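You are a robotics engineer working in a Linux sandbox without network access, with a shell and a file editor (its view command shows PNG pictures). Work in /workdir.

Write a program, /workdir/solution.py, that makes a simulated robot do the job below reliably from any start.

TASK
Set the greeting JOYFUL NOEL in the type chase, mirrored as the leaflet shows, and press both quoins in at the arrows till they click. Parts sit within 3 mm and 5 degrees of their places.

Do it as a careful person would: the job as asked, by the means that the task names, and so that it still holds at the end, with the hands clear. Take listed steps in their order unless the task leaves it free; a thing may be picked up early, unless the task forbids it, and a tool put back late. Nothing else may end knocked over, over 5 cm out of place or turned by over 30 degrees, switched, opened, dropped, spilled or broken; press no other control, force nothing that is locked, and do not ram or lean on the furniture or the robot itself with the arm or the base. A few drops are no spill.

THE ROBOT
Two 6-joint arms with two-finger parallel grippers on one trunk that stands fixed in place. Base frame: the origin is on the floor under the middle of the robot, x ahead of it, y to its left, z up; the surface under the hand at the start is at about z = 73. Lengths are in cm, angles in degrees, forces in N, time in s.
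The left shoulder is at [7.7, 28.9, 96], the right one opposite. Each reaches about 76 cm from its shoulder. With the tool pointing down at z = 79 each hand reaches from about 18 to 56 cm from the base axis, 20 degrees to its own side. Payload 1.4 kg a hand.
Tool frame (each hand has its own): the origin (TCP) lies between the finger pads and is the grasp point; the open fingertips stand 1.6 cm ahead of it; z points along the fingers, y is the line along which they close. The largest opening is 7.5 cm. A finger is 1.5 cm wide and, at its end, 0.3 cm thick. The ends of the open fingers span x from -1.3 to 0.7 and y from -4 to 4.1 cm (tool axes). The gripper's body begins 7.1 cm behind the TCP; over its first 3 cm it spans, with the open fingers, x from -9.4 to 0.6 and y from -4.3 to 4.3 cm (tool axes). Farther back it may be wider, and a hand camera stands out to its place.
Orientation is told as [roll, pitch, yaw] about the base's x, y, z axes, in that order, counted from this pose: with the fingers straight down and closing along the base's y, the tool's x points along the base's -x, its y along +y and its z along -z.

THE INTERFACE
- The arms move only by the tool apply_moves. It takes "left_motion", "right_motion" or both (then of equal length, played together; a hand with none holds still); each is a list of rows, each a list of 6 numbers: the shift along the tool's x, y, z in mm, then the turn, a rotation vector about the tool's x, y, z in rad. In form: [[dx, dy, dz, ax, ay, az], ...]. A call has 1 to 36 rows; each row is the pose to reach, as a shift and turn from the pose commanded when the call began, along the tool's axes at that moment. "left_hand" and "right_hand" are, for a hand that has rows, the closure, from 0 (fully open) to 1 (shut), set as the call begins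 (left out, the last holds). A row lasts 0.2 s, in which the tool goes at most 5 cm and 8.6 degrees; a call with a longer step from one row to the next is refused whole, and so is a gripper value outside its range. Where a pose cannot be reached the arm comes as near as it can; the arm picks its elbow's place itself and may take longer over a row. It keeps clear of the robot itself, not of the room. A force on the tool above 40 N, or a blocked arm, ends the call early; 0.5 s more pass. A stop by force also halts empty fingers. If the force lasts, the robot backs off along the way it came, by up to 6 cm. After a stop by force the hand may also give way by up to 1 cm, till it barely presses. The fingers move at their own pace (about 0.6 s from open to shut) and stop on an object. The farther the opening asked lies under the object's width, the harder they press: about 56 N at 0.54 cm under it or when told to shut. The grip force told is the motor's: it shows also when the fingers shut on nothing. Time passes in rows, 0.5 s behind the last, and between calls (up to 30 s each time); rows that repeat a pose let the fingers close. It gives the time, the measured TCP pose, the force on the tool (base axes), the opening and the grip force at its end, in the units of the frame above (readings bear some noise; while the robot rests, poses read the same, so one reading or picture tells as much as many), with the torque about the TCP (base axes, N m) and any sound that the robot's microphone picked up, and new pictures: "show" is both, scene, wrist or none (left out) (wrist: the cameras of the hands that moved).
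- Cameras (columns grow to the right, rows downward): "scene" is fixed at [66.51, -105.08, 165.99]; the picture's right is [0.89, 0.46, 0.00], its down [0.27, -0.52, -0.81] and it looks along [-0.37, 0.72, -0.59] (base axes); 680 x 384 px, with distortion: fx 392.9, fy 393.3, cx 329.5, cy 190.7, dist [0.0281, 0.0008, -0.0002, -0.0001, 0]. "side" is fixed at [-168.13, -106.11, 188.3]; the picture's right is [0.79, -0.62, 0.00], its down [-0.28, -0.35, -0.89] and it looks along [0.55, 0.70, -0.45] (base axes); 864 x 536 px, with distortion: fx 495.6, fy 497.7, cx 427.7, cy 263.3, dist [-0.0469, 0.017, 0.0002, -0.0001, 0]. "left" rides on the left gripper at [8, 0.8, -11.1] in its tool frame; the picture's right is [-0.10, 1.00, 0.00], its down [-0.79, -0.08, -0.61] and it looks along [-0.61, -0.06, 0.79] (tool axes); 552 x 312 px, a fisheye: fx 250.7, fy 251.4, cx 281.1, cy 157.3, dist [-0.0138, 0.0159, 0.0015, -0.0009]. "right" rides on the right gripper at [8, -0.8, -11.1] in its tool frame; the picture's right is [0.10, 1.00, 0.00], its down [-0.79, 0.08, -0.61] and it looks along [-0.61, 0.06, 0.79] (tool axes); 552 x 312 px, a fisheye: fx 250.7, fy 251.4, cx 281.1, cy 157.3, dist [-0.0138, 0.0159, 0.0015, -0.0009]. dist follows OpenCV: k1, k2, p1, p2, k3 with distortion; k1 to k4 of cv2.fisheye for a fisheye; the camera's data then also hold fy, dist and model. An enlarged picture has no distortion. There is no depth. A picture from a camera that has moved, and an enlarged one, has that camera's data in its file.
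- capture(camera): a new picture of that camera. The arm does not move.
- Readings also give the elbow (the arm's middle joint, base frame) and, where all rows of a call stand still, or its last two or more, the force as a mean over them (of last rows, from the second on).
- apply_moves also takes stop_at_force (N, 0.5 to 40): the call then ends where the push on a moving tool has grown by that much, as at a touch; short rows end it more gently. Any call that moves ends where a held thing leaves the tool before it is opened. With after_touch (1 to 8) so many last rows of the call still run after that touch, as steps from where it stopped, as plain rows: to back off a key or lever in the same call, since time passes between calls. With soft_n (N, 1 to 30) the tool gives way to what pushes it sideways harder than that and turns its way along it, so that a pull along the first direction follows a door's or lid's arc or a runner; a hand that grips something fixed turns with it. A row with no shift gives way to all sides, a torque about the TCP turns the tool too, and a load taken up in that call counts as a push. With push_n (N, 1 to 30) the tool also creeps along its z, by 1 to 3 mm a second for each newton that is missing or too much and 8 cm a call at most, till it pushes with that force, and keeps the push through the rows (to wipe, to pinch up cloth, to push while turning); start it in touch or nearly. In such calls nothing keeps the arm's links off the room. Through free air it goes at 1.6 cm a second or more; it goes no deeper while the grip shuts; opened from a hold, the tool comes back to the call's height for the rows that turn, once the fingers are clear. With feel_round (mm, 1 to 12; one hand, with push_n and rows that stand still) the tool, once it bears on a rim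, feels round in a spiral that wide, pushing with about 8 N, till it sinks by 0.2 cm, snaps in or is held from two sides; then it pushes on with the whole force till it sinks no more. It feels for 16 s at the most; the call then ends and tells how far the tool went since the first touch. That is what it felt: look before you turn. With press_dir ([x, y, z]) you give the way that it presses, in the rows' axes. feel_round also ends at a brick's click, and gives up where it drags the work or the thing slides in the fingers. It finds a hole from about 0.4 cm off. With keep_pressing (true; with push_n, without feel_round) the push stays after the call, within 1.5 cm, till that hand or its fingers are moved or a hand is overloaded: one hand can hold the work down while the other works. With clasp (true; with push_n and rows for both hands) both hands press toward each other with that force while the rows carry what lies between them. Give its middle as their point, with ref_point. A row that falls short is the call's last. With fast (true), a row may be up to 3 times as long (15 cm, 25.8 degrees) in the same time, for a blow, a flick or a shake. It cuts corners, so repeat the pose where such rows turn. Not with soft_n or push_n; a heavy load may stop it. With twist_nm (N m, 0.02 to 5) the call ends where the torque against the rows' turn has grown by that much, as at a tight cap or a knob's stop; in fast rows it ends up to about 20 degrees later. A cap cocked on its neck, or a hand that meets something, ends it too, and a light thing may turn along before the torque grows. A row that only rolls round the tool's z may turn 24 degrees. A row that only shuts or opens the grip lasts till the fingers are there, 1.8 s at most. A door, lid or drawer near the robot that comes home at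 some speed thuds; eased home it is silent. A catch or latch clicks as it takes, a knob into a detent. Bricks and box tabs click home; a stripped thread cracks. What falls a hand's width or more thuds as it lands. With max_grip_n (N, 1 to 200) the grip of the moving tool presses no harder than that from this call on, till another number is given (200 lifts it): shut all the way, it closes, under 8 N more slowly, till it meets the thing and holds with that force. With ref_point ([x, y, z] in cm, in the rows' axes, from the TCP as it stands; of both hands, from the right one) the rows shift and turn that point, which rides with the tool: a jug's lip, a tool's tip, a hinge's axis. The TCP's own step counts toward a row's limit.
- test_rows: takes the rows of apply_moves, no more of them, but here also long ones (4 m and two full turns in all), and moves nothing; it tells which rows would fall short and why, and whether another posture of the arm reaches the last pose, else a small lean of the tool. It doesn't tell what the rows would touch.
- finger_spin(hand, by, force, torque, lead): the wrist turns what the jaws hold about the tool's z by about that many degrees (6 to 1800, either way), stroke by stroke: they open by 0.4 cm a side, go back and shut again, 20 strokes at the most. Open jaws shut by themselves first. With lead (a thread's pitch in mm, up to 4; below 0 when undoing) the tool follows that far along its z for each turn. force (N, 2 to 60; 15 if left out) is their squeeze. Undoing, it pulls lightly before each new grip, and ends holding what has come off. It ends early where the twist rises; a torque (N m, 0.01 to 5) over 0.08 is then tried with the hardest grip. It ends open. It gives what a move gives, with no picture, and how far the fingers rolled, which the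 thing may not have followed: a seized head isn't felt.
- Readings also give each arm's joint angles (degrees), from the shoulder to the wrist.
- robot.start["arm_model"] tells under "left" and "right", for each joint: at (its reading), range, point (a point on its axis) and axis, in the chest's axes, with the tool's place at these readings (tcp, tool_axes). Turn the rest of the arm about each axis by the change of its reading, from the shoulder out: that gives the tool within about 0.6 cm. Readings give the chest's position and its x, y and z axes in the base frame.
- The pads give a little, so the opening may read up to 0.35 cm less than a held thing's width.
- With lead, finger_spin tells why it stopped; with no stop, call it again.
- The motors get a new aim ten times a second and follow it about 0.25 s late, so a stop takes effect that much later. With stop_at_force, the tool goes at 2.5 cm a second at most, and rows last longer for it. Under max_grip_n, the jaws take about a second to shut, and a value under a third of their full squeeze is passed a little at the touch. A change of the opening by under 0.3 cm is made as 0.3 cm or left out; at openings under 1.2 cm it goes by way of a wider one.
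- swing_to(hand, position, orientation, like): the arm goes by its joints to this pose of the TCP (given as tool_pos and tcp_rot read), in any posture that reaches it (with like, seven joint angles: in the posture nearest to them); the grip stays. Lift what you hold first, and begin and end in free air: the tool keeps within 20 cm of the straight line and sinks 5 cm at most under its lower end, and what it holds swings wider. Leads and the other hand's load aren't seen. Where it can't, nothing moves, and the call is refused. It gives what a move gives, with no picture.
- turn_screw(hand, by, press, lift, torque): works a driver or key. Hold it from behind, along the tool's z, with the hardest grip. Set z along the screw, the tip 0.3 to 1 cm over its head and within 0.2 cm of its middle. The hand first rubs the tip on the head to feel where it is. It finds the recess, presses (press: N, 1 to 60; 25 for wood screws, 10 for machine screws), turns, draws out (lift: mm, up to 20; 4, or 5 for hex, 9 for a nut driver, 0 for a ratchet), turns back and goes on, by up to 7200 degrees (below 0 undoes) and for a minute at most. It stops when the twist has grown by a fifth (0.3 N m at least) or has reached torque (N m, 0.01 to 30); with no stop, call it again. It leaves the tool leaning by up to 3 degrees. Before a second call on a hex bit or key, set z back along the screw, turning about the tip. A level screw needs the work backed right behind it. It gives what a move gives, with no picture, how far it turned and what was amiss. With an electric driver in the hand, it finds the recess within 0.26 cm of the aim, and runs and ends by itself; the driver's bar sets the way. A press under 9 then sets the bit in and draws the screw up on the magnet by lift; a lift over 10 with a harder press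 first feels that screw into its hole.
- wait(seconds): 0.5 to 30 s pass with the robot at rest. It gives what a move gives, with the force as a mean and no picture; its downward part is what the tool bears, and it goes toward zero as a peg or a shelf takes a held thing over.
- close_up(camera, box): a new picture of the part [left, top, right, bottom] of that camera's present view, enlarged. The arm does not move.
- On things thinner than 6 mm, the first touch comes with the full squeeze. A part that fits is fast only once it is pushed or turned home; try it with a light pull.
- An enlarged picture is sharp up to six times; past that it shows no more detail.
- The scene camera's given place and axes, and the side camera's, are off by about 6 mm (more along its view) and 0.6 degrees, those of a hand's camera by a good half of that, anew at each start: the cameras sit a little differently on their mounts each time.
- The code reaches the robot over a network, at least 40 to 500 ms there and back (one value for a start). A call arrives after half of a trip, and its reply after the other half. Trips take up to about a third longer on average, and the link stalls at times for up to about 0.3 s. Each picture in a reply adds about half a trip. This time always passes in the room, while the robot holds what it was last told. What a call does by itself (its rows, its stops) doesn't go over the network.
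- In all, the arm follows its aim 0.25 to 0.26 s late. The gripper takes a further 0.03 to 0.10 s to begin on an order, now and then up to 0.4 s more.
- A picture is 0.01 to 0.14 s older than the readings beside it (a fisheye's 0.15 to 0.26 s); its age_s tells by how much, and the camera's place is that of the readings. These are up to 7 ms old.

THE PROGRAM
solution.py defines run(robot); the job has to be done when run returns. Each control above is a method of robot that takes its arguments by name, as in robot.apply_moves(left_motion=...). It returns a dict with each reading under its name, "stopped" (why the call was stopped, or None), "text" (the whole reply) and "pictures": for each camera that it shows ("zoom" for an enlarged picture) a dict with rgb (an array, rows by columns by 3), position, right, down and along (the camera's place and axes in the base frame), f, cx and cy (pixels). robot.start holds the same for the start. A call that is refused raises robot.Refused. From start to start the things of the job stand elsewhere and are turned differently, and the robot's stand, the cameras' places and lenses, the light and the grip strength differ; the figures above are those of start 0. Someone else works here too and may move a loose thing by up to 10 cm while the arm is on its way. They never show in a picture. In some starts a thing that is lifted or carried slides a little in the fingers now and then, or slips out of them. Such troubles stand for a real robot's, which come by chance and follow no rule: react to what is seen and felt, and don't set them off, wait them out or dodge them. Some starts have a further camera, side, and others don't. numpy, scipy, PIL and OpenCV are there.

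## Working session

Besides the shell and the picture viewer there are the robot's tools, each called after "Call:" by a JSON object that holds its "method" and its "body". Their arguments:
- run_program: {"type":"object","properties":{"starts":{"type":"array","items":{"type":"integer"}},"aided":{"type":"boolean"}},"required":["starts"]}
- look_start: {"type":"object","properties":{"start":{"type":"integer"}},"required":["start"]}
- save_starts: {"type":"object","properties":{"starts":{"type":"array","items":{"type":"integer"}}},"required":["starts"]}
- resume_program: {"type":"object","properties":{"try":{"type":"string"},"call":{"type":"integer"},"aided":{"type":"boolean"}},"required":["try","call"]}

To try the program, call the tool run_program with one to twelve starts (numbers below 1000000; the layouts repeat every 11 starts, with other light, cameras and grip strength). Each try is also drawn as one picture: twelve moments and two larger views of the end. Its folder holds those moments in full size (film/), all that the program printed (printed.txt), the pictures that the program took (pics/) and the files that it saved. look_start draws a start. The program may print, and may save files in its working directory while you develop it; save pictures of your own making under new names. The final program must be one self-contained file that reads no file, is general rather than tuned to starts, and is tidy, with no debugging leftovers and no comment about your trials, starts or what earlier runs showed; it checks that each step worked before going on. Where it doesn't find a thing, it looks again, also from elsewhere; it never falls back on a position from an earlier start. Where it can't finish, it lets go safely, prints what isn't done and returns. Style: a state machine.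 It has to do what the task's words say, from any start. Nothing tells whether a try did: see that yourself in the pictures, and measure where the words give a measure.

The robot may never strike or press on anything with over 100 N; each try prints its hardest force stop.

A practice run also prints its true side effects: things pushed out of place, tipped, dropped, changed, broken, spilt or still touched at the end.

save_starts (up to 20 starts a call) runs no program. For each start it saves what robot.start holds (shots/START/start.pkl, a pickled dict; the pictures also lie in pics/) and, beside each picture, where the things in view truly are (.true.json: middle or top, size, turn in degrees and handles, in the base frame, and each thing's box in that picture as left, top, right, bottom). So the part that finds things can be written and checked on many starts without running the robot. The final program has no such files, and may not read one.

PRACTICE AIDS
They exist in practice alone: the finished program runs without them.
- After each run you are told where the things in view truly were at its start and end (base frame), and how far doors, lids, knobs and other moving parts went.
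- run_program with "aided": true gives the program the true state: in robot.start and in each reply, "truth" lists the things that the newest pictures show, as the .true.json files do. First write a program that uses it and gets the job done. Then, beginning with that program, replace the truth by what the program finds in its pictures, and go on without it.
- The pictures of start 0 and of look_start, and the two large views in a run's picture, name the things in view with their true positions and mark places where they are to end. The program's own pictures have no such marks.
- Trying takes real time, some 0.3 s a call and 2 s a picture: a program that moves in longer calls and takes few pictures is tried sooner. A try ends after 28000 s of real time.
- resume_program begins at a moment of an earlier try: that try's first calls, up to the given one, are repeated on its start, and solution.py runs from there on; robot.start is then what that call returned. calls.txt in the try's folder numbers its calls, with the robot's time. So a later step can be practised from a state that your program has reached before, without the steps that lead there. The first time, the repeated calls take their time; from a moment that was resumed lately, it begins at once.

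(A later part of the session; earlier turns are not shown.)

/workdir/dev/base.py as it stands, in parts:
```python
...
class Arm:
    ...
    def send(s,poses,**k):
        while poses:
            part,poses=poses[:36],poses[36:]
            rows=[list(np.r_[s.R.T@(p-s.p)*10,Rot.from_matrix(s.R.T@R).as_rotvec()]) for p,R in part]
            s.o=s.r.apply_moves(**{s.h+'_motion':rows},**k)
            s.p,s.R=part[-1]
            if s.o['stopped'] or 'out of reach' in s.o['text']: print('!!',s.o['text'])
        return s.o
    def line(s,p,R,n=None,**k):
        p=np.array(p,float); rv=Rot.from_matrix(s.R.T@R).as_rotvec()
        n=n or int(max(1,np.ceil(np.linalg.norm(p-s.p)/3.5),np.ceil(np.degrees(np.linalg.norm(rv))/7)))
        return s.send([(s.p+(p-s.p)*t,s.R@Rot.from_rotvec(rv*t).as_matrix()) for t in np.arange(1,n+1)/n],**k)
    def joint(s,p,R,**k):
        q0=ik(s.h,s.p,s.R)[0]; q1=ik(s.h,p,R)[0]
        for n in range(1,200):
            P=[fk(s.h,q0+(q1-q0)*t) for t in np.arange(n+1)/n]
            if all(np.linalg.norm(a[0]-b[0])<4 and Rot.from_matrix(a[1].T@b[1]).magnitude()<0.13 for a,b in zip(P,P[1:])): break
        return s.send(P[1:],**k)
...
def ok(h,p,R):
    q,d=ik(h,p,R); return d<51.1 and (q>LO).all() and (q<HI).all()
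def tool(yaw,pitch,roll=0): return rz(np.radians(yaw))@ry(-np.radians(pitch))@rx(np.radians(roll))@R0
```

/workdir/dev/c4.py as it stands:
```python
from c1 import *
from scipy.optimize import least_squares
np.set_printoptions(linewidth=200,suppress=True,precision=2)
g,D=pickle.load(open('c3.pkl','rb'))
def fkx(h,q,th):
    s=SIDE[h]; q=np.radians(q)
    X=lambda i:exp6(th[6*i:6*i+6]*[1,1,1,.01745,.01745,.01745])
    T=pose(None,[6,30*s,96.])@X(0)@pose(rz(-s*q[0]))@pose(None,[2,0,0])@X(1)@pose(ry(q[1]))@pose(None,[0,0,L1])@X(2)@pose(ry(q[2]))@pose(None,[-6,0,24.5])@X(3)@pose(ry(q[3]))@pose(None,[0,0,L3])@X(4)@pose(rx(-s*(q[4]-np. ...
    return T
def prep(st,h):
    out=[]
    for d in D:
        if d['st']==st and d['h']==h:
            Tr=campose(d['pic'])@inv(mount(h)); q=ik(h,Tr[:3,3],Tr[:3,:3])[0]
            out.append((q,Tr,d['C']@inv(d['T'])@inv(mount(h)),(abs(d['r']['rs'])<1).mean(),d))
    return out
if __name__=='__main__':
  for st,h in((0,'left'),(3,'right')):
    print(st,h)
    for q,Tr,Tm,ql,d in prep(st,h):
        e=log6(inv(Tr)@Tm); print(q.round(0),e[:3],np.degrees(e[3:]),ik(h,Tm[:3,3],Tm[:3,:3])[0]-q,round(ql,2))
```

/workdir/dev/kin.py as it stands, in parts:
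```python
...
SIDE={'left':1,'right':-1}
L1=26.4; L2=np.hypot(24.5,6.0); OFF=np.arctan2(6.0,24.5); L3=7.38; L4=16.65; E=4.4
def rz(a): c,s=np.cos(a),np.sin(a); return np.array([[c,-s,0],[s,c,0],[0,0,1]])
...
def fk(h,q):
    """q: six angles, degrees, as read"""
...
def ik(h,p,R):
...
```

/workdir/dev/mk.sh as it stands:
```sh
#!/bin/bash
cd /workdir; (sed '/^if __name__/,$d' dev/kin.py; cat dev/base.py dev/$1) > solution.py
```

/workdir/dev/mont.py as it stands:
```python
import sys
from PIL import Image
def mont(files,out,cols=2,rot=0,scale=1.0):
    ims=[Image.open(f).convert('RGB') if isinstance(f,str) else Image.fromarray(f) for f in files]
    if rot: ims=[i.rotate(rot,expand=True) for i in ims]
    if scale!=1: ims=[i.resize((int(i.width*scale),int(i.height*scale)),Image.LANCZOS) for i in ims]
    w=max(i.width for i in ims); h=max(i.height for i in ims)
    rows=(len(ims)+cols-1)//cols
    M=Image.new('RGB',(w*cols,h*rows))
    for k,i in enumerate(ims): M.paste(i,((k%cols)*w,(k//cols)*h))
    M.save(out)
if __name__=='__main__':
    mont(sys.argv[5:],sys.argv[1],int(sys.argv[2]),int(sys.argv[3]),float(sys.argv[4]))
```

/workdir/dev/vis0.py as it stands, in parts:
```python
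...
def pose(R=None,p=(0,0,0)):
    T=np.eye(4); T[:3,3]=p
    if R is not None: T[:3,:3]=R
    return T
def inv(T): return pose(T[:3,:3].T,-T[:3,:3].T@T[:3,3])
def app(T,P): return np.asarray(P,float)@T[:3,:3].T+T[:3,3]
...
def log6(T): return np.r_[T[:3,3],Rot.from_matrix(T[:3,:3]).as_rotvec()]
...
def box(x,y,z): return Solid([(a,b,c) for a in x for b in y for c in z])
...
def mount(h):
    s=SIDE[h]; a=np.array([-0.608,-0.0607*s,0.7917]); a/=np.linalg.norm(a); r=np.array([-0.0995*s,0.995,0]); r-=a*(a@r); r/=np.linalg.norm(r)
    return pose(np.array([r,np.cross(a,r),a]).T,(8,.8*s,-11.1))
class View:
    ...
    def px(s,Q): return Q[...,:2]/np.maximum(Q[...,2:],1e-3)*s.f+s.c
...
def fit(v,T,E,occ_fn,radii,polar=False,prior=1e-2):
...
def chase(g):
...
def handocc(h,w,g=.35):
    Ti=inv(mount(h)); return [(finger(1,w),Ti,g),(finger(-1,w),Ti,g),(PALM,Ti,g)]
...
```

```bash
cd /workdir/dev; cat > c6.py <<'EOF'
from c4 import *
import os
def grav(q):
    q=np.radians(q); a=q[1]; b=a+q[2]-OFF; c=q[1]+q[2]+q[3]
    t4=0.7*11*np.sin(c)*1.0; t3=t4+(0.9*.5+1.4)*L2*np.sin(b); t2=t3+(1.4*.5+2.3)*L1*np.sin(a)
    return np.array([0,t2,t3,t4,0.7*8*(np.cos(q[4])),0])/100
K=np.array([1,1,1,.01745,.01745,.01745])
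def basis(h,q,sg):
    """tool-frame twist per parameter"""
    T=fkx(h,q,np.zeros(42)); Ti=inv(T)
    Jq=np.array([log6(Ti@pose(*fk(h,q+.01*np.eye(6)[i])[::-1]))/.01 for i in range(6)]).T
    Jl=np.array([log6(Ti@fkx(h,q,.01*np.eye(42)[i]))/.01 for i in range(36)]).T
    return Jq,Jl
SG=np.r_[[4]*6,[.4]*3,[.6]*3,[2]*6,[.5]*6,[1]*6,np.tile([.2,.2,.2,.5,.5,.5],6)]
def model(h,q,sg,th):
    dq=th[:6]+th[12:18]*grav(q)+th[18:24]*sg+th[24:30]*(q-[35,50,60,40,90,0])/100
    return fkx(h,q+dq,np.r_[th[30:66],th[6:12]])
def calib(h,P,kind,sg):
    m=np.r_[[1]*12,['s' in kind]*6,['b' in kind]*6,['g' in kind]*6,['l' in kind]*36]*SG+1e-9
    Ws=[np.linalg.inv(np.linalg.inv(x[4]['r']['H']+1e-3*np.eye(6))*30+np.diag([.02**2]*3+[.001**2]*3)) for x in P]
    Js=[]
    for x,s in zip(P,sg):
        Jq,Jl=basis(h,x[0],s); J=np.c_[Jq,np.diag(K),Jq*grav(x[0]),Jq*s,Jq*(x[0]-[35,50,60,40,90,0])/100,Jl]
        A=inv(x[4]['C'])@x[2]; R,p=A[:3,:3],A[:3,3]; Js.append(np.r_[R@J[:3]+np.cross(p,(R@J[3:]).T).T,R@J[3:]])
    th=np.zeros(66)
    for it in range(12):
        e=np.array([log6(inv(x[4]['T'])@inv(model(h,x[0],s,th)@mount(h))@x[4]['C']) for x,s in zip(P,sg)])
        c2=np.array([a@W@a for a,W in zip(e,Ws)]); w=1/(1+c2/(12*2.**max(0,8-it)))**2
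        H=np.diag(1/m**2)+sum(k*J.T@W@J for k,J,W in zip(w,Js,Ws)); b=-th/m**2+sum(k*J.T@W@a for k,J,W,a in zip(w,Js,Ws,e))
        th=th+np.linalg.solve(H,b)
    return th,e,c2
if __name__=='__main__':
  g.update(X=7.07,wx=1.46,wy=1.61,r1=.64,r2=1.71,ax=3.66,a0=8.95,a1=10.05,aw=.72); S,E=chase(g)
  for rnd,kind in enumerate(('sl','sl','','s','sb','sl','sbgl')):
    print('kind',kind)
    for st in(0,3,4,7):
      for h in SIDE:
        P=prep(st,h); sg=[np.sign(ik(h,*x[4]['cmd'])[0]-x[0]) for x in P]
        G=[i for i,x in enumerate(P) if x[3]>.58]
        th,e,c2=calib(h,[P[i] for i in G],kind,[sg[i] for i in G])
        if rnd<2:
            for x,s in zip(P,sg):
                d=x[4]; v=View(d['pic']); ho=handocc(h,7.5); T,r=fit(v,inv(model(h,x[0],s,th)@mount(h))@d['C'],E,lambda T:ho+[(s,T,-.02) for s in S],(7,5,3,3))
                if (abs(r['rs'])<1).mean()>x[3]-.02: d['T'],d['r']=T,r
        else: print(st,h[0],len(G),np.median(abs(e[:,:3]),0)*10,np.median(abs(np.degrees(e[:,3:])),0),'chi %.1f %.1f'%(np.median(c2),np.quantile(c2,.85)),*([th[:6],th[6:12],th[13:17],th[18:24]] if kind=='sb' else []))
  pickle.dump((g,D),open('c3.pkl','wb'))
EOF
time OMP_NUM_THREADS=1 python3 c6.py
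```

```text
kind sl
kind sl
kind 
0 l 22 [0.77 0.65 0.64] [0.23 0.42 0.18] chi 9.2 44.5
0 r 22 [0.42 0.85 0.58] [0.14 0.32 0.21] chi 9.9 45.5
3 l 18 [1.7  1.6  2.09] [0.45 0.34 0.18] chi 98.0 260.2
3 r 22 [0.89 0.71 0.95] [0.45 0.88 0.11] chi 17.1 34.7
4 l 22 [0.44 0.85 0.91] [0.36 0.23 0.14] chi 16.5 103.2
4 r 15 [0.85 1.46 1.58] [0.21 0.91 0.31] chi 46.6 230.9
7 l 21 [0.56 1.71 1.11] [0.75 1.39 0.21] chi 42.9 94.4
7 r 22 [0.92 0.82 1.19] [0.4  0.48 0.39] chi 20.1 98.4
kind s
0 l 22 [0.82 0.49 0.53] [0.18 0.44 0.16] chi 8.2 30.1
0 r 22 [0.36 0.84 0.32] [0.1  0.25 0.18] chi 7.3 27.3
3 l 18 [1.37 1.25 1.87] [0.32 0.5  0.24] chi 51.3 145.2
3 r 22 [0.97 0.56 0.74] [0.41 0.58 0.13] chi 8.7 24.4
4 l 22 [0.58 0.61 0.41] [0.26 0.5  0.18] chi 9.2 40.4
4 r 15 [0.66 0.97 0.66] [0.34 0.32 0.22] chi 28.0 61.6
7 l 21 [0.59 1.35 0.72] [0.54 1.07 0.24] chi 22.8 70.6
7 r 22 [0.83 0.7  0.96] [0.28 0.45 0.4 ] chi 27.2 90.4
kind sb
0 l 22 [0.72 0.62 0.67] [0.14 0.35 0.11] chi 4.8 33.0 [ 0.24 -0.45  1.14 -0.71 -0.79 -3.77] [-0.08  0.1  -0.24 -0.51 -0.55  0.07] [ 0.03 -1.14  0.01 -0.25] [-0.04  0.06  0.03  0.   -0.13 -0.08]
0 r 22 [0.4  0.46 0.58] [0.19 0.24 0.1 ] chi 4.0 18.6 [-0.25  1.45 -1.16  0.27  0.16  2.38] [-0.01 -0.13  0.01  0.52  0.22  0.08] [-0.47  1.32  1.84  0.13] [-0.03  0.01  0.01  0.01  0.24 -0.06]
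3 l 18 [1.11 1.05 1.24] [0.39 0.49 0.08] chi 37.9 214.2 [-1.21  4.33 -1.49  3.91 -0.74 -2.82] [-0.4  -0.03  0.79 -0.18  0.75  0.07] [-2.51 -0.51 -0.03 -0.42] [-0.03  0.04 -0.12 -0.14  0.12 -0.22]
3 r 22 [0.86 0.7  0.67] [0.37 0.63 0.09] chi 7.5 26.3 [ 0.24 -2.93  1.89 -2.66 -1.16 -2.32] [ 0.37  0.16 -0.69  0.4  -0.5  -0.08] [ 2.    0.23 -0.84  1.15] [-0.07 -0.03 -0.03 -0.01 -0.1   0.01]
4 l 22 [0.65 0.66 0.42] [0.26 0.55 0.13] chi 7.1 42.9 [ 0.55 -3.3   3.16 -3.29  0.13 -1.3 ] [ 0.15  0.68 -0.55 -0.71 -0.57 -0.09] [ 1.53 -1.16 -0.23  0.88] [-0.05 -0.07 -0.05 -0.02 -0.11  0.  ]
4 r 15 [0.47 0.7  0.82] [0.25 0.25 0.26] chi 7.9 64.3 [-1.13  4.99 -3.15  4.17  0.49 -4.03] [-0.14  0.14  0.29 -0.14  0.96 -0.11] [-1.93 -0.55  1.63 -1.12] [ 0.06  0.   -0.02 -0.15  0.5  -0.03]
7 l 21 [0.48 0.56 0.59] [0.49 0.95 0.28] chi 19.4 68.3 [-0.4   3.31 -1.54  2.33  0.65 -1.98] [ 0.45  0.23  0.16 -0.92  0.67  0.01] [-2.13  0.29  2.39 -1.88] [-0.05 -0.04  0.01  0.09  0.12 -0.17]
7 r 22 [0.88 0.47 1.07] [0.34 0.46 0.41] chi 15.9 81.2 [ 1.69 -2.49  0.44 -1.9   3.02  1.62] [-0.33 -0.17 -0.09  0.72 -0.95  0.07] [ 2.15  0.28  0.68 -0.32] [ 0.02 -0.09 -0.02  0.15  0.06 -0.07]
kind sl
0 l 22 [0.49 0.52 0.27] [0.07 0.09 0.13] chi 2.2 35.0
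0 r 22 [0.37 0.54 0.49] [0.19 0.16 0.11] chi 3.1 14.6
3 l 18 [0.63 0.55 0.86] [0.21 0.24 0.09] chi 7.1 103.6
3 r 22 [0.43 0.36 0.29] [0.1  0.1  0.07] chi 2.0 7.4
4 l 22 [0.45 0.42 0.41] [0.19 0.14 0.09] chi 2.0 24.5
4 r 15 [0.49 0.9  0.45] [0.31 0.15 0.26] chi 4.7 13.3
7 l 21 [0.56 1.12 0.86] [0.25 0.26 0.19] chi 9.4 29.6
7 r 22 [0.67 0.63 0.66] [0.17 0.17 0.34] chi 36.1 79.5
kind sbgl
0 l 22 [0.42 0.25 0.25] [0.06 0.1  0.1 ] chi 2.1 29.1
0 r 22 [0.34 0.41 0.49] [0.11 0.19 0.12] chi 2.3 15.4
3 l 18 [0.38 0.41 0.74] [0.18 0.17 0.19] chi 7.1 28.8
3 r 22 [0.48 0.39 0.33] [0.11 0.11 0.09] chi 1.5 4.9
4 l 22 [0.51 0.3  0.4 ] [0.15 0.13 0.09] chi 1.7 30.8
4 r 15 [0.34 0.49 0.35] [0.21 0.13 0.13] chi 2.9 7.4
7 l 21 [0.33 0.6  0.52] [0.23 0.32 0.21] chi 4.1 21.7
7 r 22 [0.54 0.38 0.73] [0.13 0.19 0.3 ] chi 6.3 92.8
real	0m22.538s
user	0m21.658s
sys	0m0.485s
```

```bash
cd /workdir
cat > dev/e3.py <<'EOF'
import cv2
def boxat(h,pic,P,half):
    d=np.array(P,float)-pic['position']; v=np.array([d@pic['right'],d@pic['down'],d@pic['along']])
    uv=cv2.fisheye.projectPoints(v.reshape(1,1,3),np.zeros(3),np.zeros(3),np.array([[pic['f'],0,pic['cx']],[0,pic['fy'],pic['cy']],[0,0,1]]),np.array(pic['dist']))[0].ravel()
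    return [int(max(0,uv[0]-half)),int(max(0,uv[1]-half)),int(min(552,uv[0]+half)),int(min(312,uv[1]+half))]
def run(robot):
    rng=np.random.default_rng(2); log=[]; A={h:Arm(robot,h) for h in SIDE}
    things=robot.start['truth']
    for h in SIDE: A[h].joint([28,45*SIDE[h],95],tool(0,0))
    for h in SIDE:
        a=A[h]; pic=dict(robot.start['pictures'][h])
        for t in sorted(things,key=lambda t:t['centre'][1]):
            C=np.array(t['centre'])
            if 'chase' in t['name'] or (C[1]>0)!=(h=='left'): continue
            for k in range(3):
                for tries in range(4000):
                    R=tool(rng.uniform(-150,150),rng.uniform(*[(-28,-10),(-10,15),(10,40)][k if tries<2000 else 2]),rng.uniform(-12,12))
                    an=np.radians(rng.uniform(8,24)); d=R@np.array([-np.sin(an),rng.uniform(-.05,.05),np.cos(an)]); d/=np.linalg.norm(d)
                    cam=C-d*rng.uniform(16,20); p=cam-R@[8,0,-11.1]
                    if not ok(h,p,R): continue
                    q0=ik(h,a.p,a.R)[0]; q1=ik(h,p,R)[0]
                    pts=np.array([[0,4,1.6],[0,-4,1.6],[9,0,-10],[-9,4,-6],[-9,-4,-6]])
                    W=np.array([P[0]+pts@P[1].T for P in [fk(h,q0+(q1-q0)*t) for t in np.linspace(0,1,15)]])
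                    if W[...,2].min()>78 and (W[...,0]-.3*(W[...,2]-74)).max()<69: break
                else: continue
                a.joint(p,R); o=a.line(p,R,n=2)
                pic.update(position=p+R@[8,.8*SIDE[h],-11.1],right=R@[-.0995*SIDE[h],.995,0],down=R@[-.788,-.079*SIDE[h],-.611],along=R@[-.608,-.061*SIDE[h],.792])
                z=robot.close_up(camera=h,box=boxat(h,pic,C,170 if 'rule' in t['name'] else 62))
                log.append(dict(h=h,t=t,mv={k:v for k,v in o.items() if k not in('pictures','truth')},pic=z['pictures']['zoom']))
        a.line(a.p+[-3,0,5],a.R)
        a.joint([28,45*SIDE[h],95],tool(0,0))
    pickle.dump(log,open('log.pkl','wb'))
EOF
dev/mk.sh e3.py; rm -f dev/m.png; python3 - <<'EOF'
import sys,pickle; sys.path.insert(0,'/workdir/dev')
import numpy as np
from mont import mont
log=pickle.load(open('runs/008_start5/log.pkl','rb'))
g=lambda e,k:(np.clip(e['pic']['rgb']*k/255,0,1)**0.7*255).astype(np.uint8)
print(log[12]['pic']['cx'],log[12]['pic']['cy'])
mont([g(log[i],2.) for i in (12,14,16)],'dev/m.png',3,0,0.9)
EOF
```

```text
262.1 318.8
```

Call:
{"method": "run_program", "body": {"starts": [3,5], "aided": true}}

```text
start 3: the program ran to its end; ended at 212 s after 141 calls; force stops 0; side effects: none; picture: runs/009_start3/film.png
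truly, at the start (base frame, cm): letter j type block middle [47.1, 23.8, 75.1], turned -82.0 degrees; letter o type block middle [49.0, -18.9, 75.1], turned 30.0 degrees; letter y type block middle [43.0, 11.4, 75.1], turned -9.0 degrees; letter f type block middle [48.6, -25.1, 75.1], turned -71.0 degrees; letter u type block middle [66.2, -2.9, 75.1], turned 36.0 degrees; letter l type block middle [65.1, 26.8, 75.1], turned -176.0 degrees; star type block middle [43.3, -8.2, 75.1], turned -43.0 degrees; letter n type block middle [40.0, 30.4, 75.1], turned 111.0 degrees; letter o type block middle [41.9, -25.1, 75.1], turned 48.0 degrees; letter e type block middle [43.0, 3.2, 75.1], turned -31.0 degrees; letter l type block middle [58.5, -27.8, 75.1], turned 104.0 degrees; star type block middle [47.6, 35.7, 74.9], turned 168.0 degrees; ornament rule middle [60.7, 25.5, 75.1], turned -90.0 degrees; brass quoin middle [66.0, -13.7, 74.7], turned 58.0 degrees; brass quoin middle [64.0, -27.5, 74.7], turned 170.0 degrees; type chase middle [54.7, 3.0, 74.7], turned -90.0 degrees
truly, at the end (base frame, cm): letter j type block middle [47.1, 23.8, 75.1], turned -82.0 degrees; letter o type block middle [49.0, -18.9, 75.1], turned 30.0 degrees; letter y type block middle [43.0, 11.4, 75.1], turned -9.0 degrees; letter f type block middle [48.6, -25.1, 75.1], turned -71.0 degrees; letter u type block middle [66.2, -2.9, 75.1], turned 36.0 degrees; letter l type block middle [65.1, 26.8, 75.1], turned -176.0 degrees; star type block middle [43.3, -8.2, 75.1], turned -43.0 degrees; letter n type block middle [40.0, 30.4, 75.1], turned 111.0 degrees; letter o type block middle [41.9, -25.1, 75.1], turned 48.0 degrees; letter e type block middle [43.0, 3.2, 75.1],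 turned -31.0 degrees; letter l type block middle [58.5, -27.8, 75.1], turned 104.0 degrees; star type block middle [47.6, 35.7, 74.9], turned 168.0 degrees; ornament rule middle [60.7, 25.5, 75.1], turned -90.0 degrees; brass quoin middle [66.0, -13.7, 74.7], turned 58.0 degrees; brass quoin middle [64.0, -27.5, 74.7], turned 170.0 degrees

start 5: the program ran to its end; ended at 211 s after 141 calls; force stops 0; side effects: none; picture: runs/009_start5/film.png
truly, at the start (base frame, cm): letter j type block middle [40.6, 14.1, 75.1], turned -154.0 degrees; letter o type block middle [40.8, -29.2, 75.1], turned -5.0 degrees; letter y type block middle [41.9, -1.0, 75.1], turned -34.0 degrees; letter f type block middle [39.9, -13.0, 75.1], turned 58.0 degrees; letter u type block middle [67.2, -29.4, 75.1], turned -4.0 degrees; letter l type block middle [41.6, -21.5, 75.1], turned 82.0 degrees; star type block middle [55.6, -36.2, 75.1], turned -77.0 degrees; letter n type block middle [40.4, 22.1, 75.1], turned -177.0 degrees; letter o type block middle [40.2, -36.7, 75.1], turned -96.0 degrees; letter e type block middle [42.8, 5.8, 75.1], turned 13.0 degrees; letter l type block middle [67.5, -36.5, 75.1], turned 148.0 degrees; star type block middle [52.2, 23.1, 75.1], turned -86.0 degrees; ornament rule middle [62.6, 13.5, 75.1], turned 62.0 degrees; brass quoin middle [65.0, -21.7, 74.7], turned 165.0 degrees; brass quoin middle [60.6, -39.8, 74.4], turned -90.0 degrees; type chase middle [54.7, -7.0, 74.7], turned -90.0 degrees
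truly, at the end (base frame, cm): letter j type block middle [40.6, 14.1, 75.1], turned -154.0 degrees; letter o type block middle [40.8, -29.2, 75.1], turned -5.0 degrees; letter y type block middle [41.9, -1.0, 75.1], turned -34.0 degrees; letter f type block middle [39.9, -13.0, 75.1], turned 58.0 degrees; letter u type block middle [67.2, -29.4, 75.1], turned -4.0 degrees; letter l type block middle [41.6, -21.5, 75.1], turned 82.0 degrees; star type block middle [55.6, -36.2, 75.1], turned -77.0 degrees; letter n type block middle [40.4, 22.1, 75.1], turned -177.0 degrees; letter o type block middle [40.2, -36.7, 75.1], turned -96.0 degrees; letter e type block middle [42.8, 5.8, 75.1], turned 13.0 degrees; letter l type block middle [67.5, -36.5, 75.1], turned 148.0 degrees; star type block middle [52.2, 23.1, 75.1], turned -86.0 degrees; ornament rule middle [62.7, 13.6, 75.1], turned 62.0 degrees; brass quoin middle [65.0, -21.7, 74.7], turned 165.0 degrees; brass quoin middle [60.6, -39.8, 74.4], turned -90.0 degrees
```

View /workdir/dev/m.png

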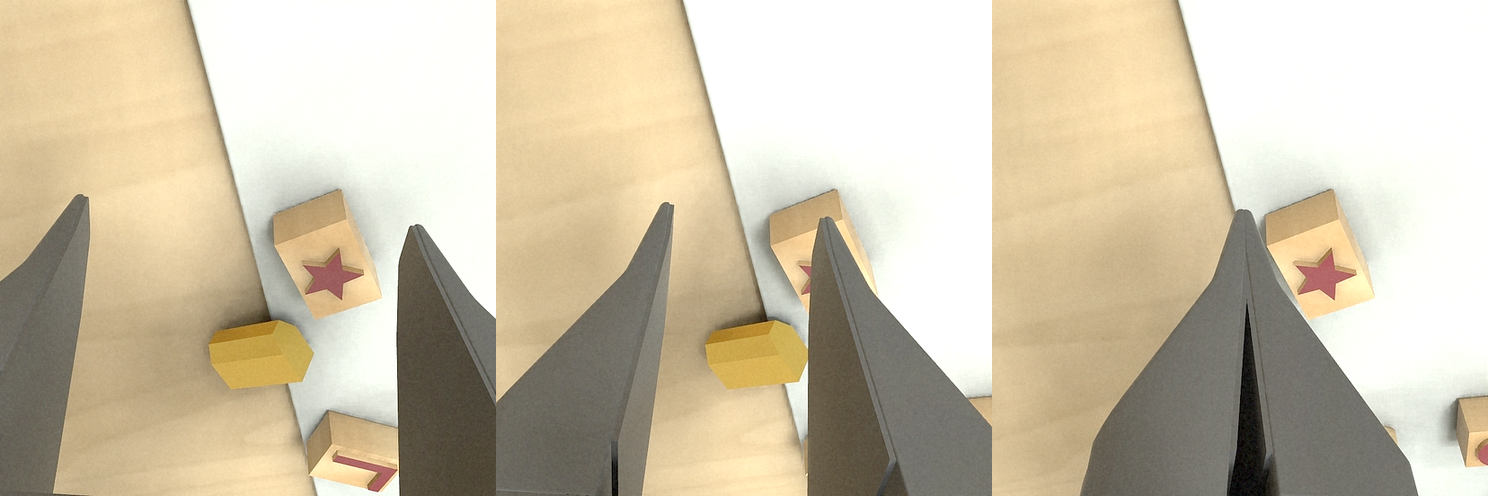

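```bash
cd /workdir; rm -f dev/m.png; python3 - <<'EOF'
import sys,pickle; sys.path.insert(0,'/workdir/dev')
import numpy as np
from mont import mont
log=pickle.load(open('runs/009_start5/log.pkl','rb'))
print([(i,e['t']['name'][:8]) for i,e in enumerate(log) if i%3==0])
g=lambda e,k:(np.clip(e['pic']['rgb']*k/255,0,1)*255).astype(np.uint8)
Q=[i for i,e in enumerate(log) if 'quoin' in e['t']['name']]; R=[i for i,e in enumerate(log) if 'rule' in e['t']['name']]; N=[i for i,e in enumerate(log) if 'letter n' in e['t']['name']]
mont([g(log[i],1.6) for i in (Q[0],Q[1],Q[4],R[1],N[0],N[2])],'dev/m.png',3,180,0.9)
EOF
```

```text
[(0, 'letter e'), (3, 'ornament'), (6, 'letter j'), (9, 'letter n'), (12, 'star typ'), (15, 'brass qu'), (18, 'letter o'), (21, 'letter l'), (24, 'star typ'), (27, 'letter u'), (30, 'letter o'), (33, 'brass qu'), (36, 'letter l'), (39, 'letter f'), (42, 'letter y')]
```

View /workdir/dev/m.png

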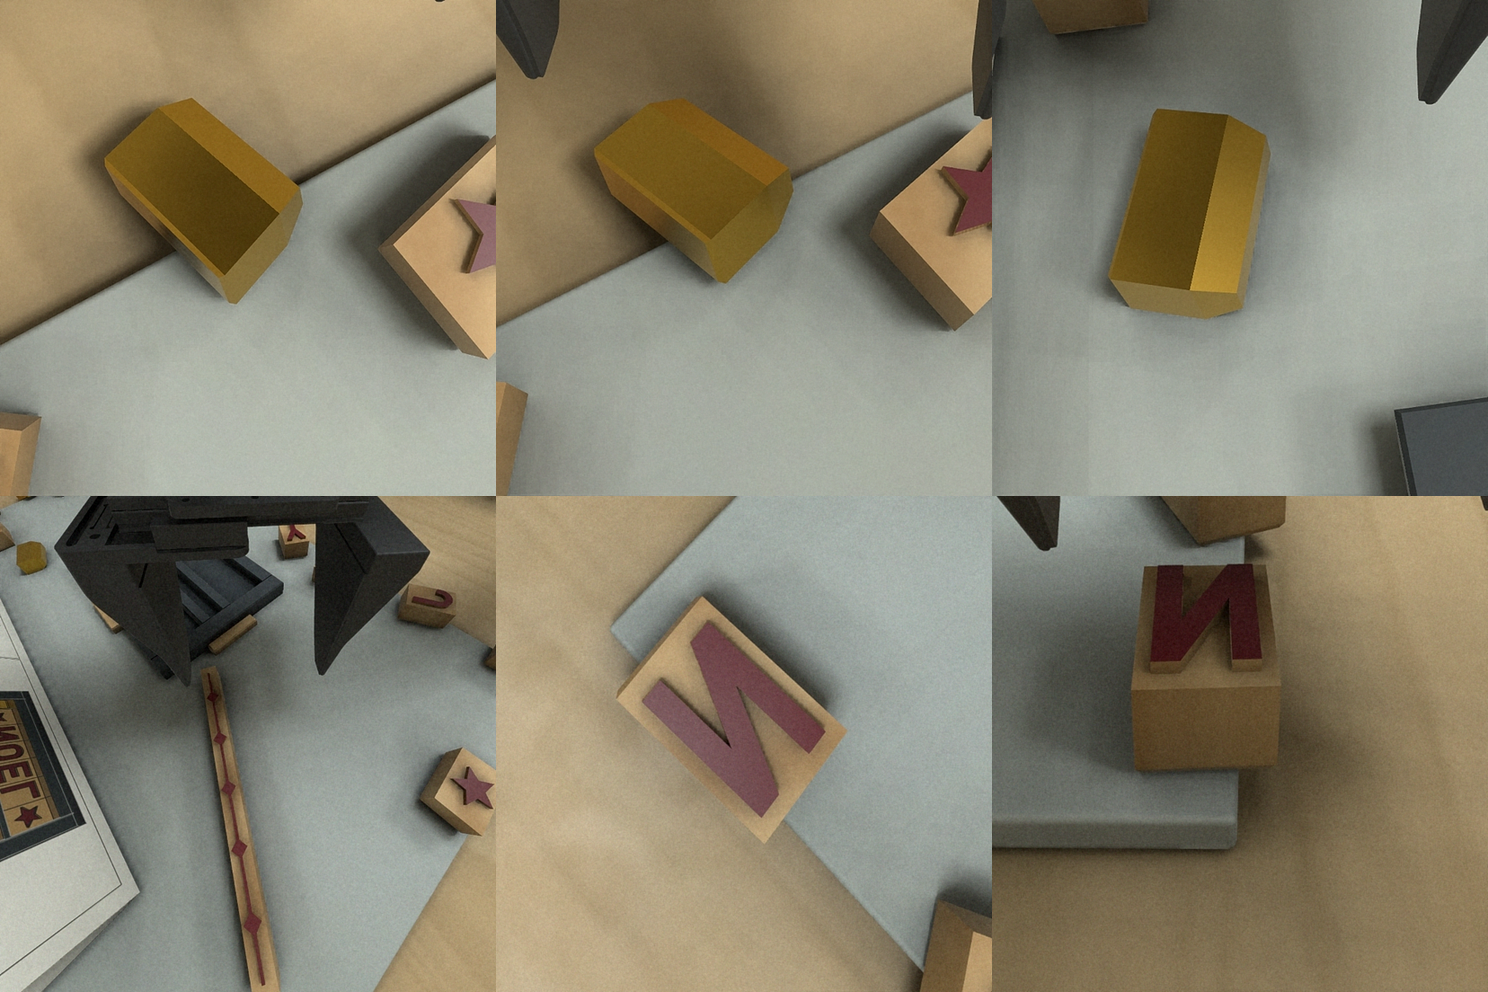

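```bash
cd /workdir/dev; rm -f m.png; cat > g1.py <<'EOF'
import sys,pickle; sys.path.insert(0,'/workdir/dev')
from vis0 import *; from mont import mont
def redmask(v):
    s=v.sm+3; return (np.log(s[...,0]/s[...,1])-np.log(s[...,1]/s[...,2])>.2)&(np.log(s[...,0]/s[...,1])>.18)
B=box((-1.3,1.3),(-1.9,1.9),(0.08,2.0)); BE=np.array(B.edges); out=[]
for st in(3,5):
  for e in pickle.load(open(f'../runs/009_start{st}/log.pkl','rb')):
    t=e['t']
    if 'block' not in t['name'] or t['tilt']: continue
    v=View(e['pic']); W=pose(rz(np.radians(t['yaw'])),[*t['centre'][:2],73.9]); T=inv(v.read)@W
    n,lab,stt,cen=cv2.connectedComponentsWithStats(redmask(v).astype(np.uint8)); g=app(T,[0,0,2.3]); u=v.px(g)
    c=[(np.linalg.norm(stt[i,:2]+stt[i,2:4]/2-u),i) for i in range(1,n) if stt[i,4]>900]
    if not c: continue
    yy,xx=np.nonzero(lab==min(c)[1]); d=np.c_[(np.c_[xx,yy]-v.c)/v.f,np.ones(len(xx))]; Ti=inv(T); d=d@Ti[:3,:3].T; P=Ti[:3,3]+d*((2.3-Ti[2,3])/d[:,2:])
    m=(P.min(0)+P.max(0))/2; T=pose(Rot.align_vectors([app(T,m)],[g])[0].as_matrix())@T
    ho=handocc(e['h'],7.5); T,r=fit(v,T,BE,lambda T:ho,(14,10,7,5,3),prior=20)
    T,r=fit(v,T,BE,lambda T:ho,(3,3))
    out.append(dict(e,T=T,q=(abs(r['rs'])<1).mean(),name=t['name'].split()[1 if 'letter' in t['name'] else 0],W=W))
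pickle.dump(out,open('g1.pkl','wb'))
ims=[]
for nm in 'j o y f u l n e star'.split():
    L=sorted([o for o in out if o['name']==nm and o['q']>.7],key=lambda o:(inv(o['T'])[2,3]/np.linalg.norm(o['T'][:3,3])))[::-1][:1]
    print(nm,[round(o['q'],2) for o in out if o['name']==nm])
    X,Y=np.meshgrid(np.arange(-1.5,1.5,.01),np.arange(2.1,-2.1,-.01))
    o=np.mean([cv2.remap(View(o['pic']).im,View(o['pic']).px(app(o['T'],np.dstack([X,Y,X*0+2.3]))).astype(np.float32),None,1) for o in L],0)
    o=np.clip(o*1.6,0,255).astype(np.uint8); ims.append(o)
mont(ims,'m.png',5)
EOF
python3 g1.py
```

```text
j [np.float64(0.93), np.float64(0.82), np.float64(0.94), np.float64(0.99), np.float64(0.97), np.float64(0.9)]
o [np.float64(0.99), np.float64(0.96), np.float64(0.86), np.float64(0.99), np.float64(0.97), np.float64(0.9), np.float64(0.96), np.float64(0.95), np.float64(0.8), np.float64(0.95), np.float64(1.0), np.float64(0.93)]
y [np.float64(0.91), np.float64(0.9), np.float64(0.89), np.float64(0.97), np.float64(0.74), np.float64(0.86)]
f [np.float64(1.0), np.float64(0.96), np.float64(0.8), np.float64(1.0), np.float64(0.98), np.float64(0.75)]
u [np.float64(0.77), np.float64(0.69), np.float64(0.61), np.float64(1.0), np.float64(0.99), np.float64(0.82)]
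l [np.float64(1.0), np.float64(0.8), np.float64(0.83), np.float64(0.96), np.float64(0.97), np.float64(0.9), np.float64(0.99), np.float64(0.84), np.float64(0.92), np.float64(0.91), np.float64(1.0), np.float64(0.87)]
n [np.float64(0.97), np.float64(0.98), np.float64(0.79), np.float64(0.96), np.float64(0.93), np.float64(0.92)]
e [np.float64(0.74), np.float64(0.92), np.float64(0.84), np.float64(0.98), np.float64(0.98), np.float64(0.92)]
star [np.float64(0.98), np.float64(0.99), np.float64(0.92), np.float64(1.0), np.float64(0.93), np.float64(0.7), np.float64(0.92), np.float64(0.99), np.float64(0.81)]
```

View /workdir/dev/m.png

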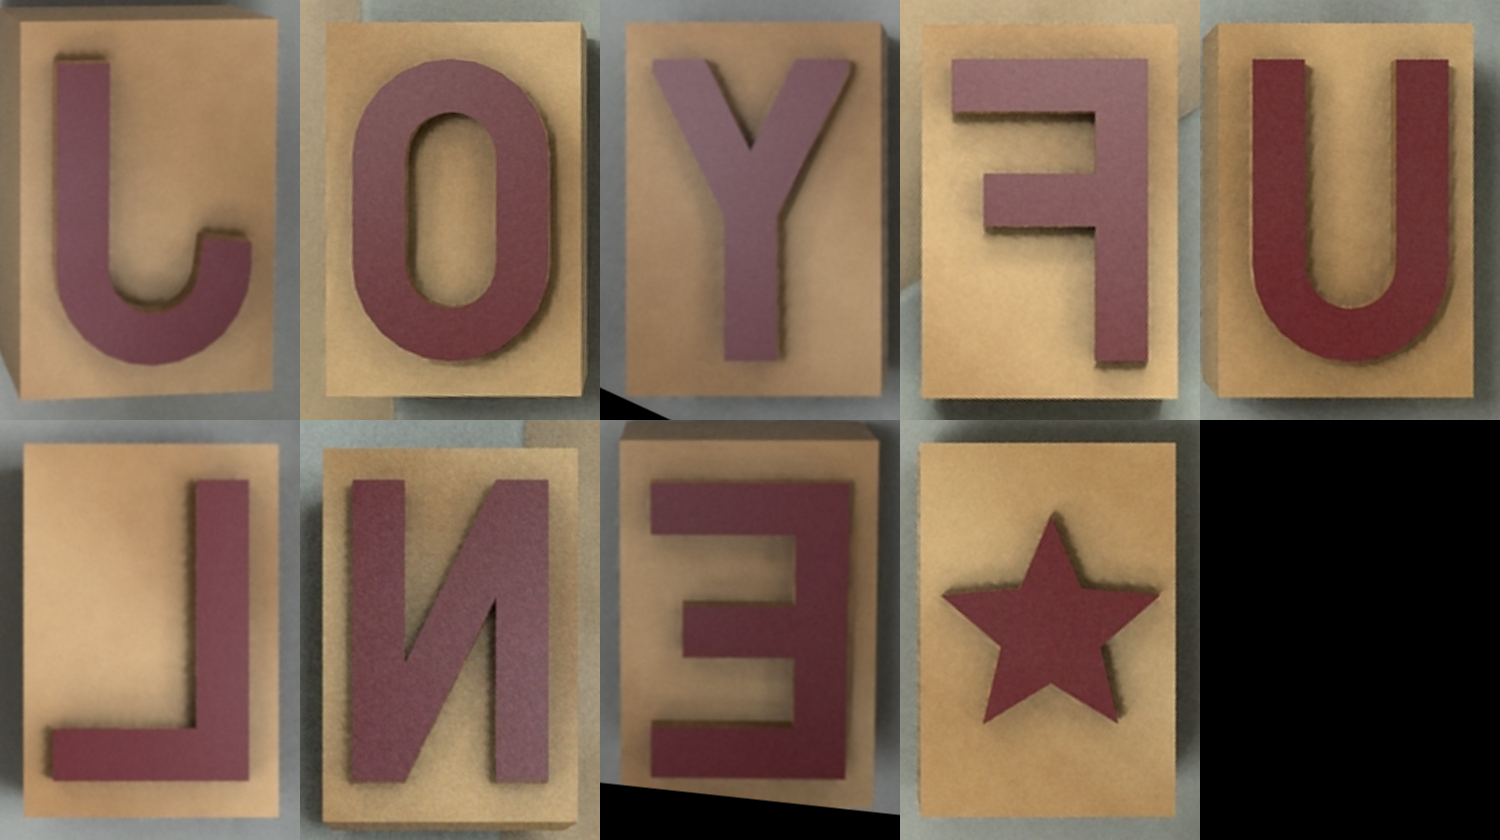

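```bash
cd /workdir
cat > dev/e4.py <<'EOF'
def run(robot):
    log=[]; h='right'; a=Arm(robot,h); rng=np.random.default_rng(0)
    def rec(tag): log.append(dict(tag=tag,cmd=(a.p.copy(),a.R.copy()),o={k:v for k,v in a.o.items() if k not in('pictures','truth')}))
    P=np.array([56,-8,81.]); R=tool(0,30)
    a.joint(P+[-3,0,4],R,right_hand=1); a.line(P,R); rec('arr')
    for k in range(3): a.line(P,R,n=1); rec('still')
    for ax in range(3):
        for s in list(range(1,9))+list(range(7,-9,-1)):
            a.line(P+np.eye(3)[ax]*s*.1,R,n=1); rec(f'step{ax}')
        a.line(P,R,n=1); rec('back')
    for k in range(8):
        Pk=P+rng.uniform(-1.5,1.5,3); a.line(Pk,R,n=2); rec('plain')
        q=ik(h,Pk,R)[0]
        a.send([fk(h,q+np.array([.5,.6,.6,1,1,1])*s) for s in (1,1,-.8,-.8,.6,.6,-.45,-.45,.3,.3,-.15,-.15,0)]); rec('dither')
    P=np.array([45,-45,77.]); R=tool(0,20); a.line(a.p+[-3,0,4],a.R); a.joint(P+[0,0,6],R); a.line(P,R); rec('over')
    for k in range(1,18):
        a.line(P-[0,0,.4*k],R,n=1); rec('press')
        if a.o['right_force'][2]>32 or a.o['stopped']: break
    a.line(P+[0,0,2],R); rec('up')
    pickle.dump(log,open('log.pkl','wb'))
EOF
dev/mk.sh e4.py
```

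```text
(no output)
```

Call:
{"method": "run_program", "body": {"starts": [0]}}

```text
start 0: the program ran to its end; ended at 126 s after 117 calls; force stops 0; side effects: none; picture: runs/010_start0/film.png
truly, at the start (base frame, cm): letter j type block middle [55.9, 11.5, 75.1], turned 15.0 degrees; letter o type block middle [66.3, -7.5, 75.1], turned -19.0 degrees; letter y type block middle [44.9, 13.9, 75.1], turned -12.0 degrees; letter f type block middle [39.0, -23.2, 74.9], turned -116.0 degrees; letter u type block middle [52.2, -22.5, 75.1], turned -54.0 degrees; letter l type block middle [65.5, 16.6, 75.1], turned 4.0 degrees; star type block middle [64.1, -22.3, 75.1], turned -122.0 degrees; letter n type block middle [38.8, 8.2, 74.8], turned 98.0 degrees; letter o type block middle [65.5, 1.5, 75.1], turned 7.0 degrees; letter e type block middle [43.9, 0.2, 75.1], turned 120.0 degrees; letter l type block middle [44.6, -30.1, 75.1], turned 0.0 degrees; star type block middle [42.3, -5.4, 75.1], turned -138.0 degrees; ornament rule middle [56.7, 24.5, 75.1], turned -22.0 degrees; brass quoin middle [58.1, -27.9, 74.7], turned 53.0 degrees; brass quoin middle [65.3, -34.1, 74.7], turned -22.0 degrees; type chase middle [54.7, -7.0, 74.7], turned -90.0 degrees
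truly, at the end (base frame, cm): letter j type block middle [55.9, 11.5, 75.1], turned 15.0 degrees; letter o type block middle [66.3, -7.5, 75.1], turned -19.0 degrees; letter y type block middle [44.9, 13.9, 75.1], turned -12.0 degrees; letter f type block middle [39.0, -23.2, 74.9], turned -116.0 degrees; letter u type block middle [52.2, -22.5, 75.1], turned -54.0 degrees; letter l type block middle [65.5, 16.6, 75.1], turned 4.0 degrees; star type block middle [64.1, -22.3, 75.1], turned -122.0 degrees; letter n type block middle [38.8, 8.2, 74.8], turned 98.0 degrees; letter o type block middle [65.5, 1.5, 75.1], turned 7.0 degrees; letter e type block middle [43.9, 0.2, 75.1], turned 120.0 degrees; letter l type block middle [44.6, -30.1, 75.1], turned 0.0 degrees; star type block middle [42.3, -5.4, 75.1], turned -138.0 degrees; ornament rule middle [56.7, 24.5, 75.1], turned -22.0 degrees; brass quoin middle [58.1, -27.9, 74.7], turned 53.0 degrees; brass quoin middle [65.3, -34.1, 74.7], turned -22.0 degrees; type chase middle [54.7, -7.0, 74.7], turned -90.0 degrees
```

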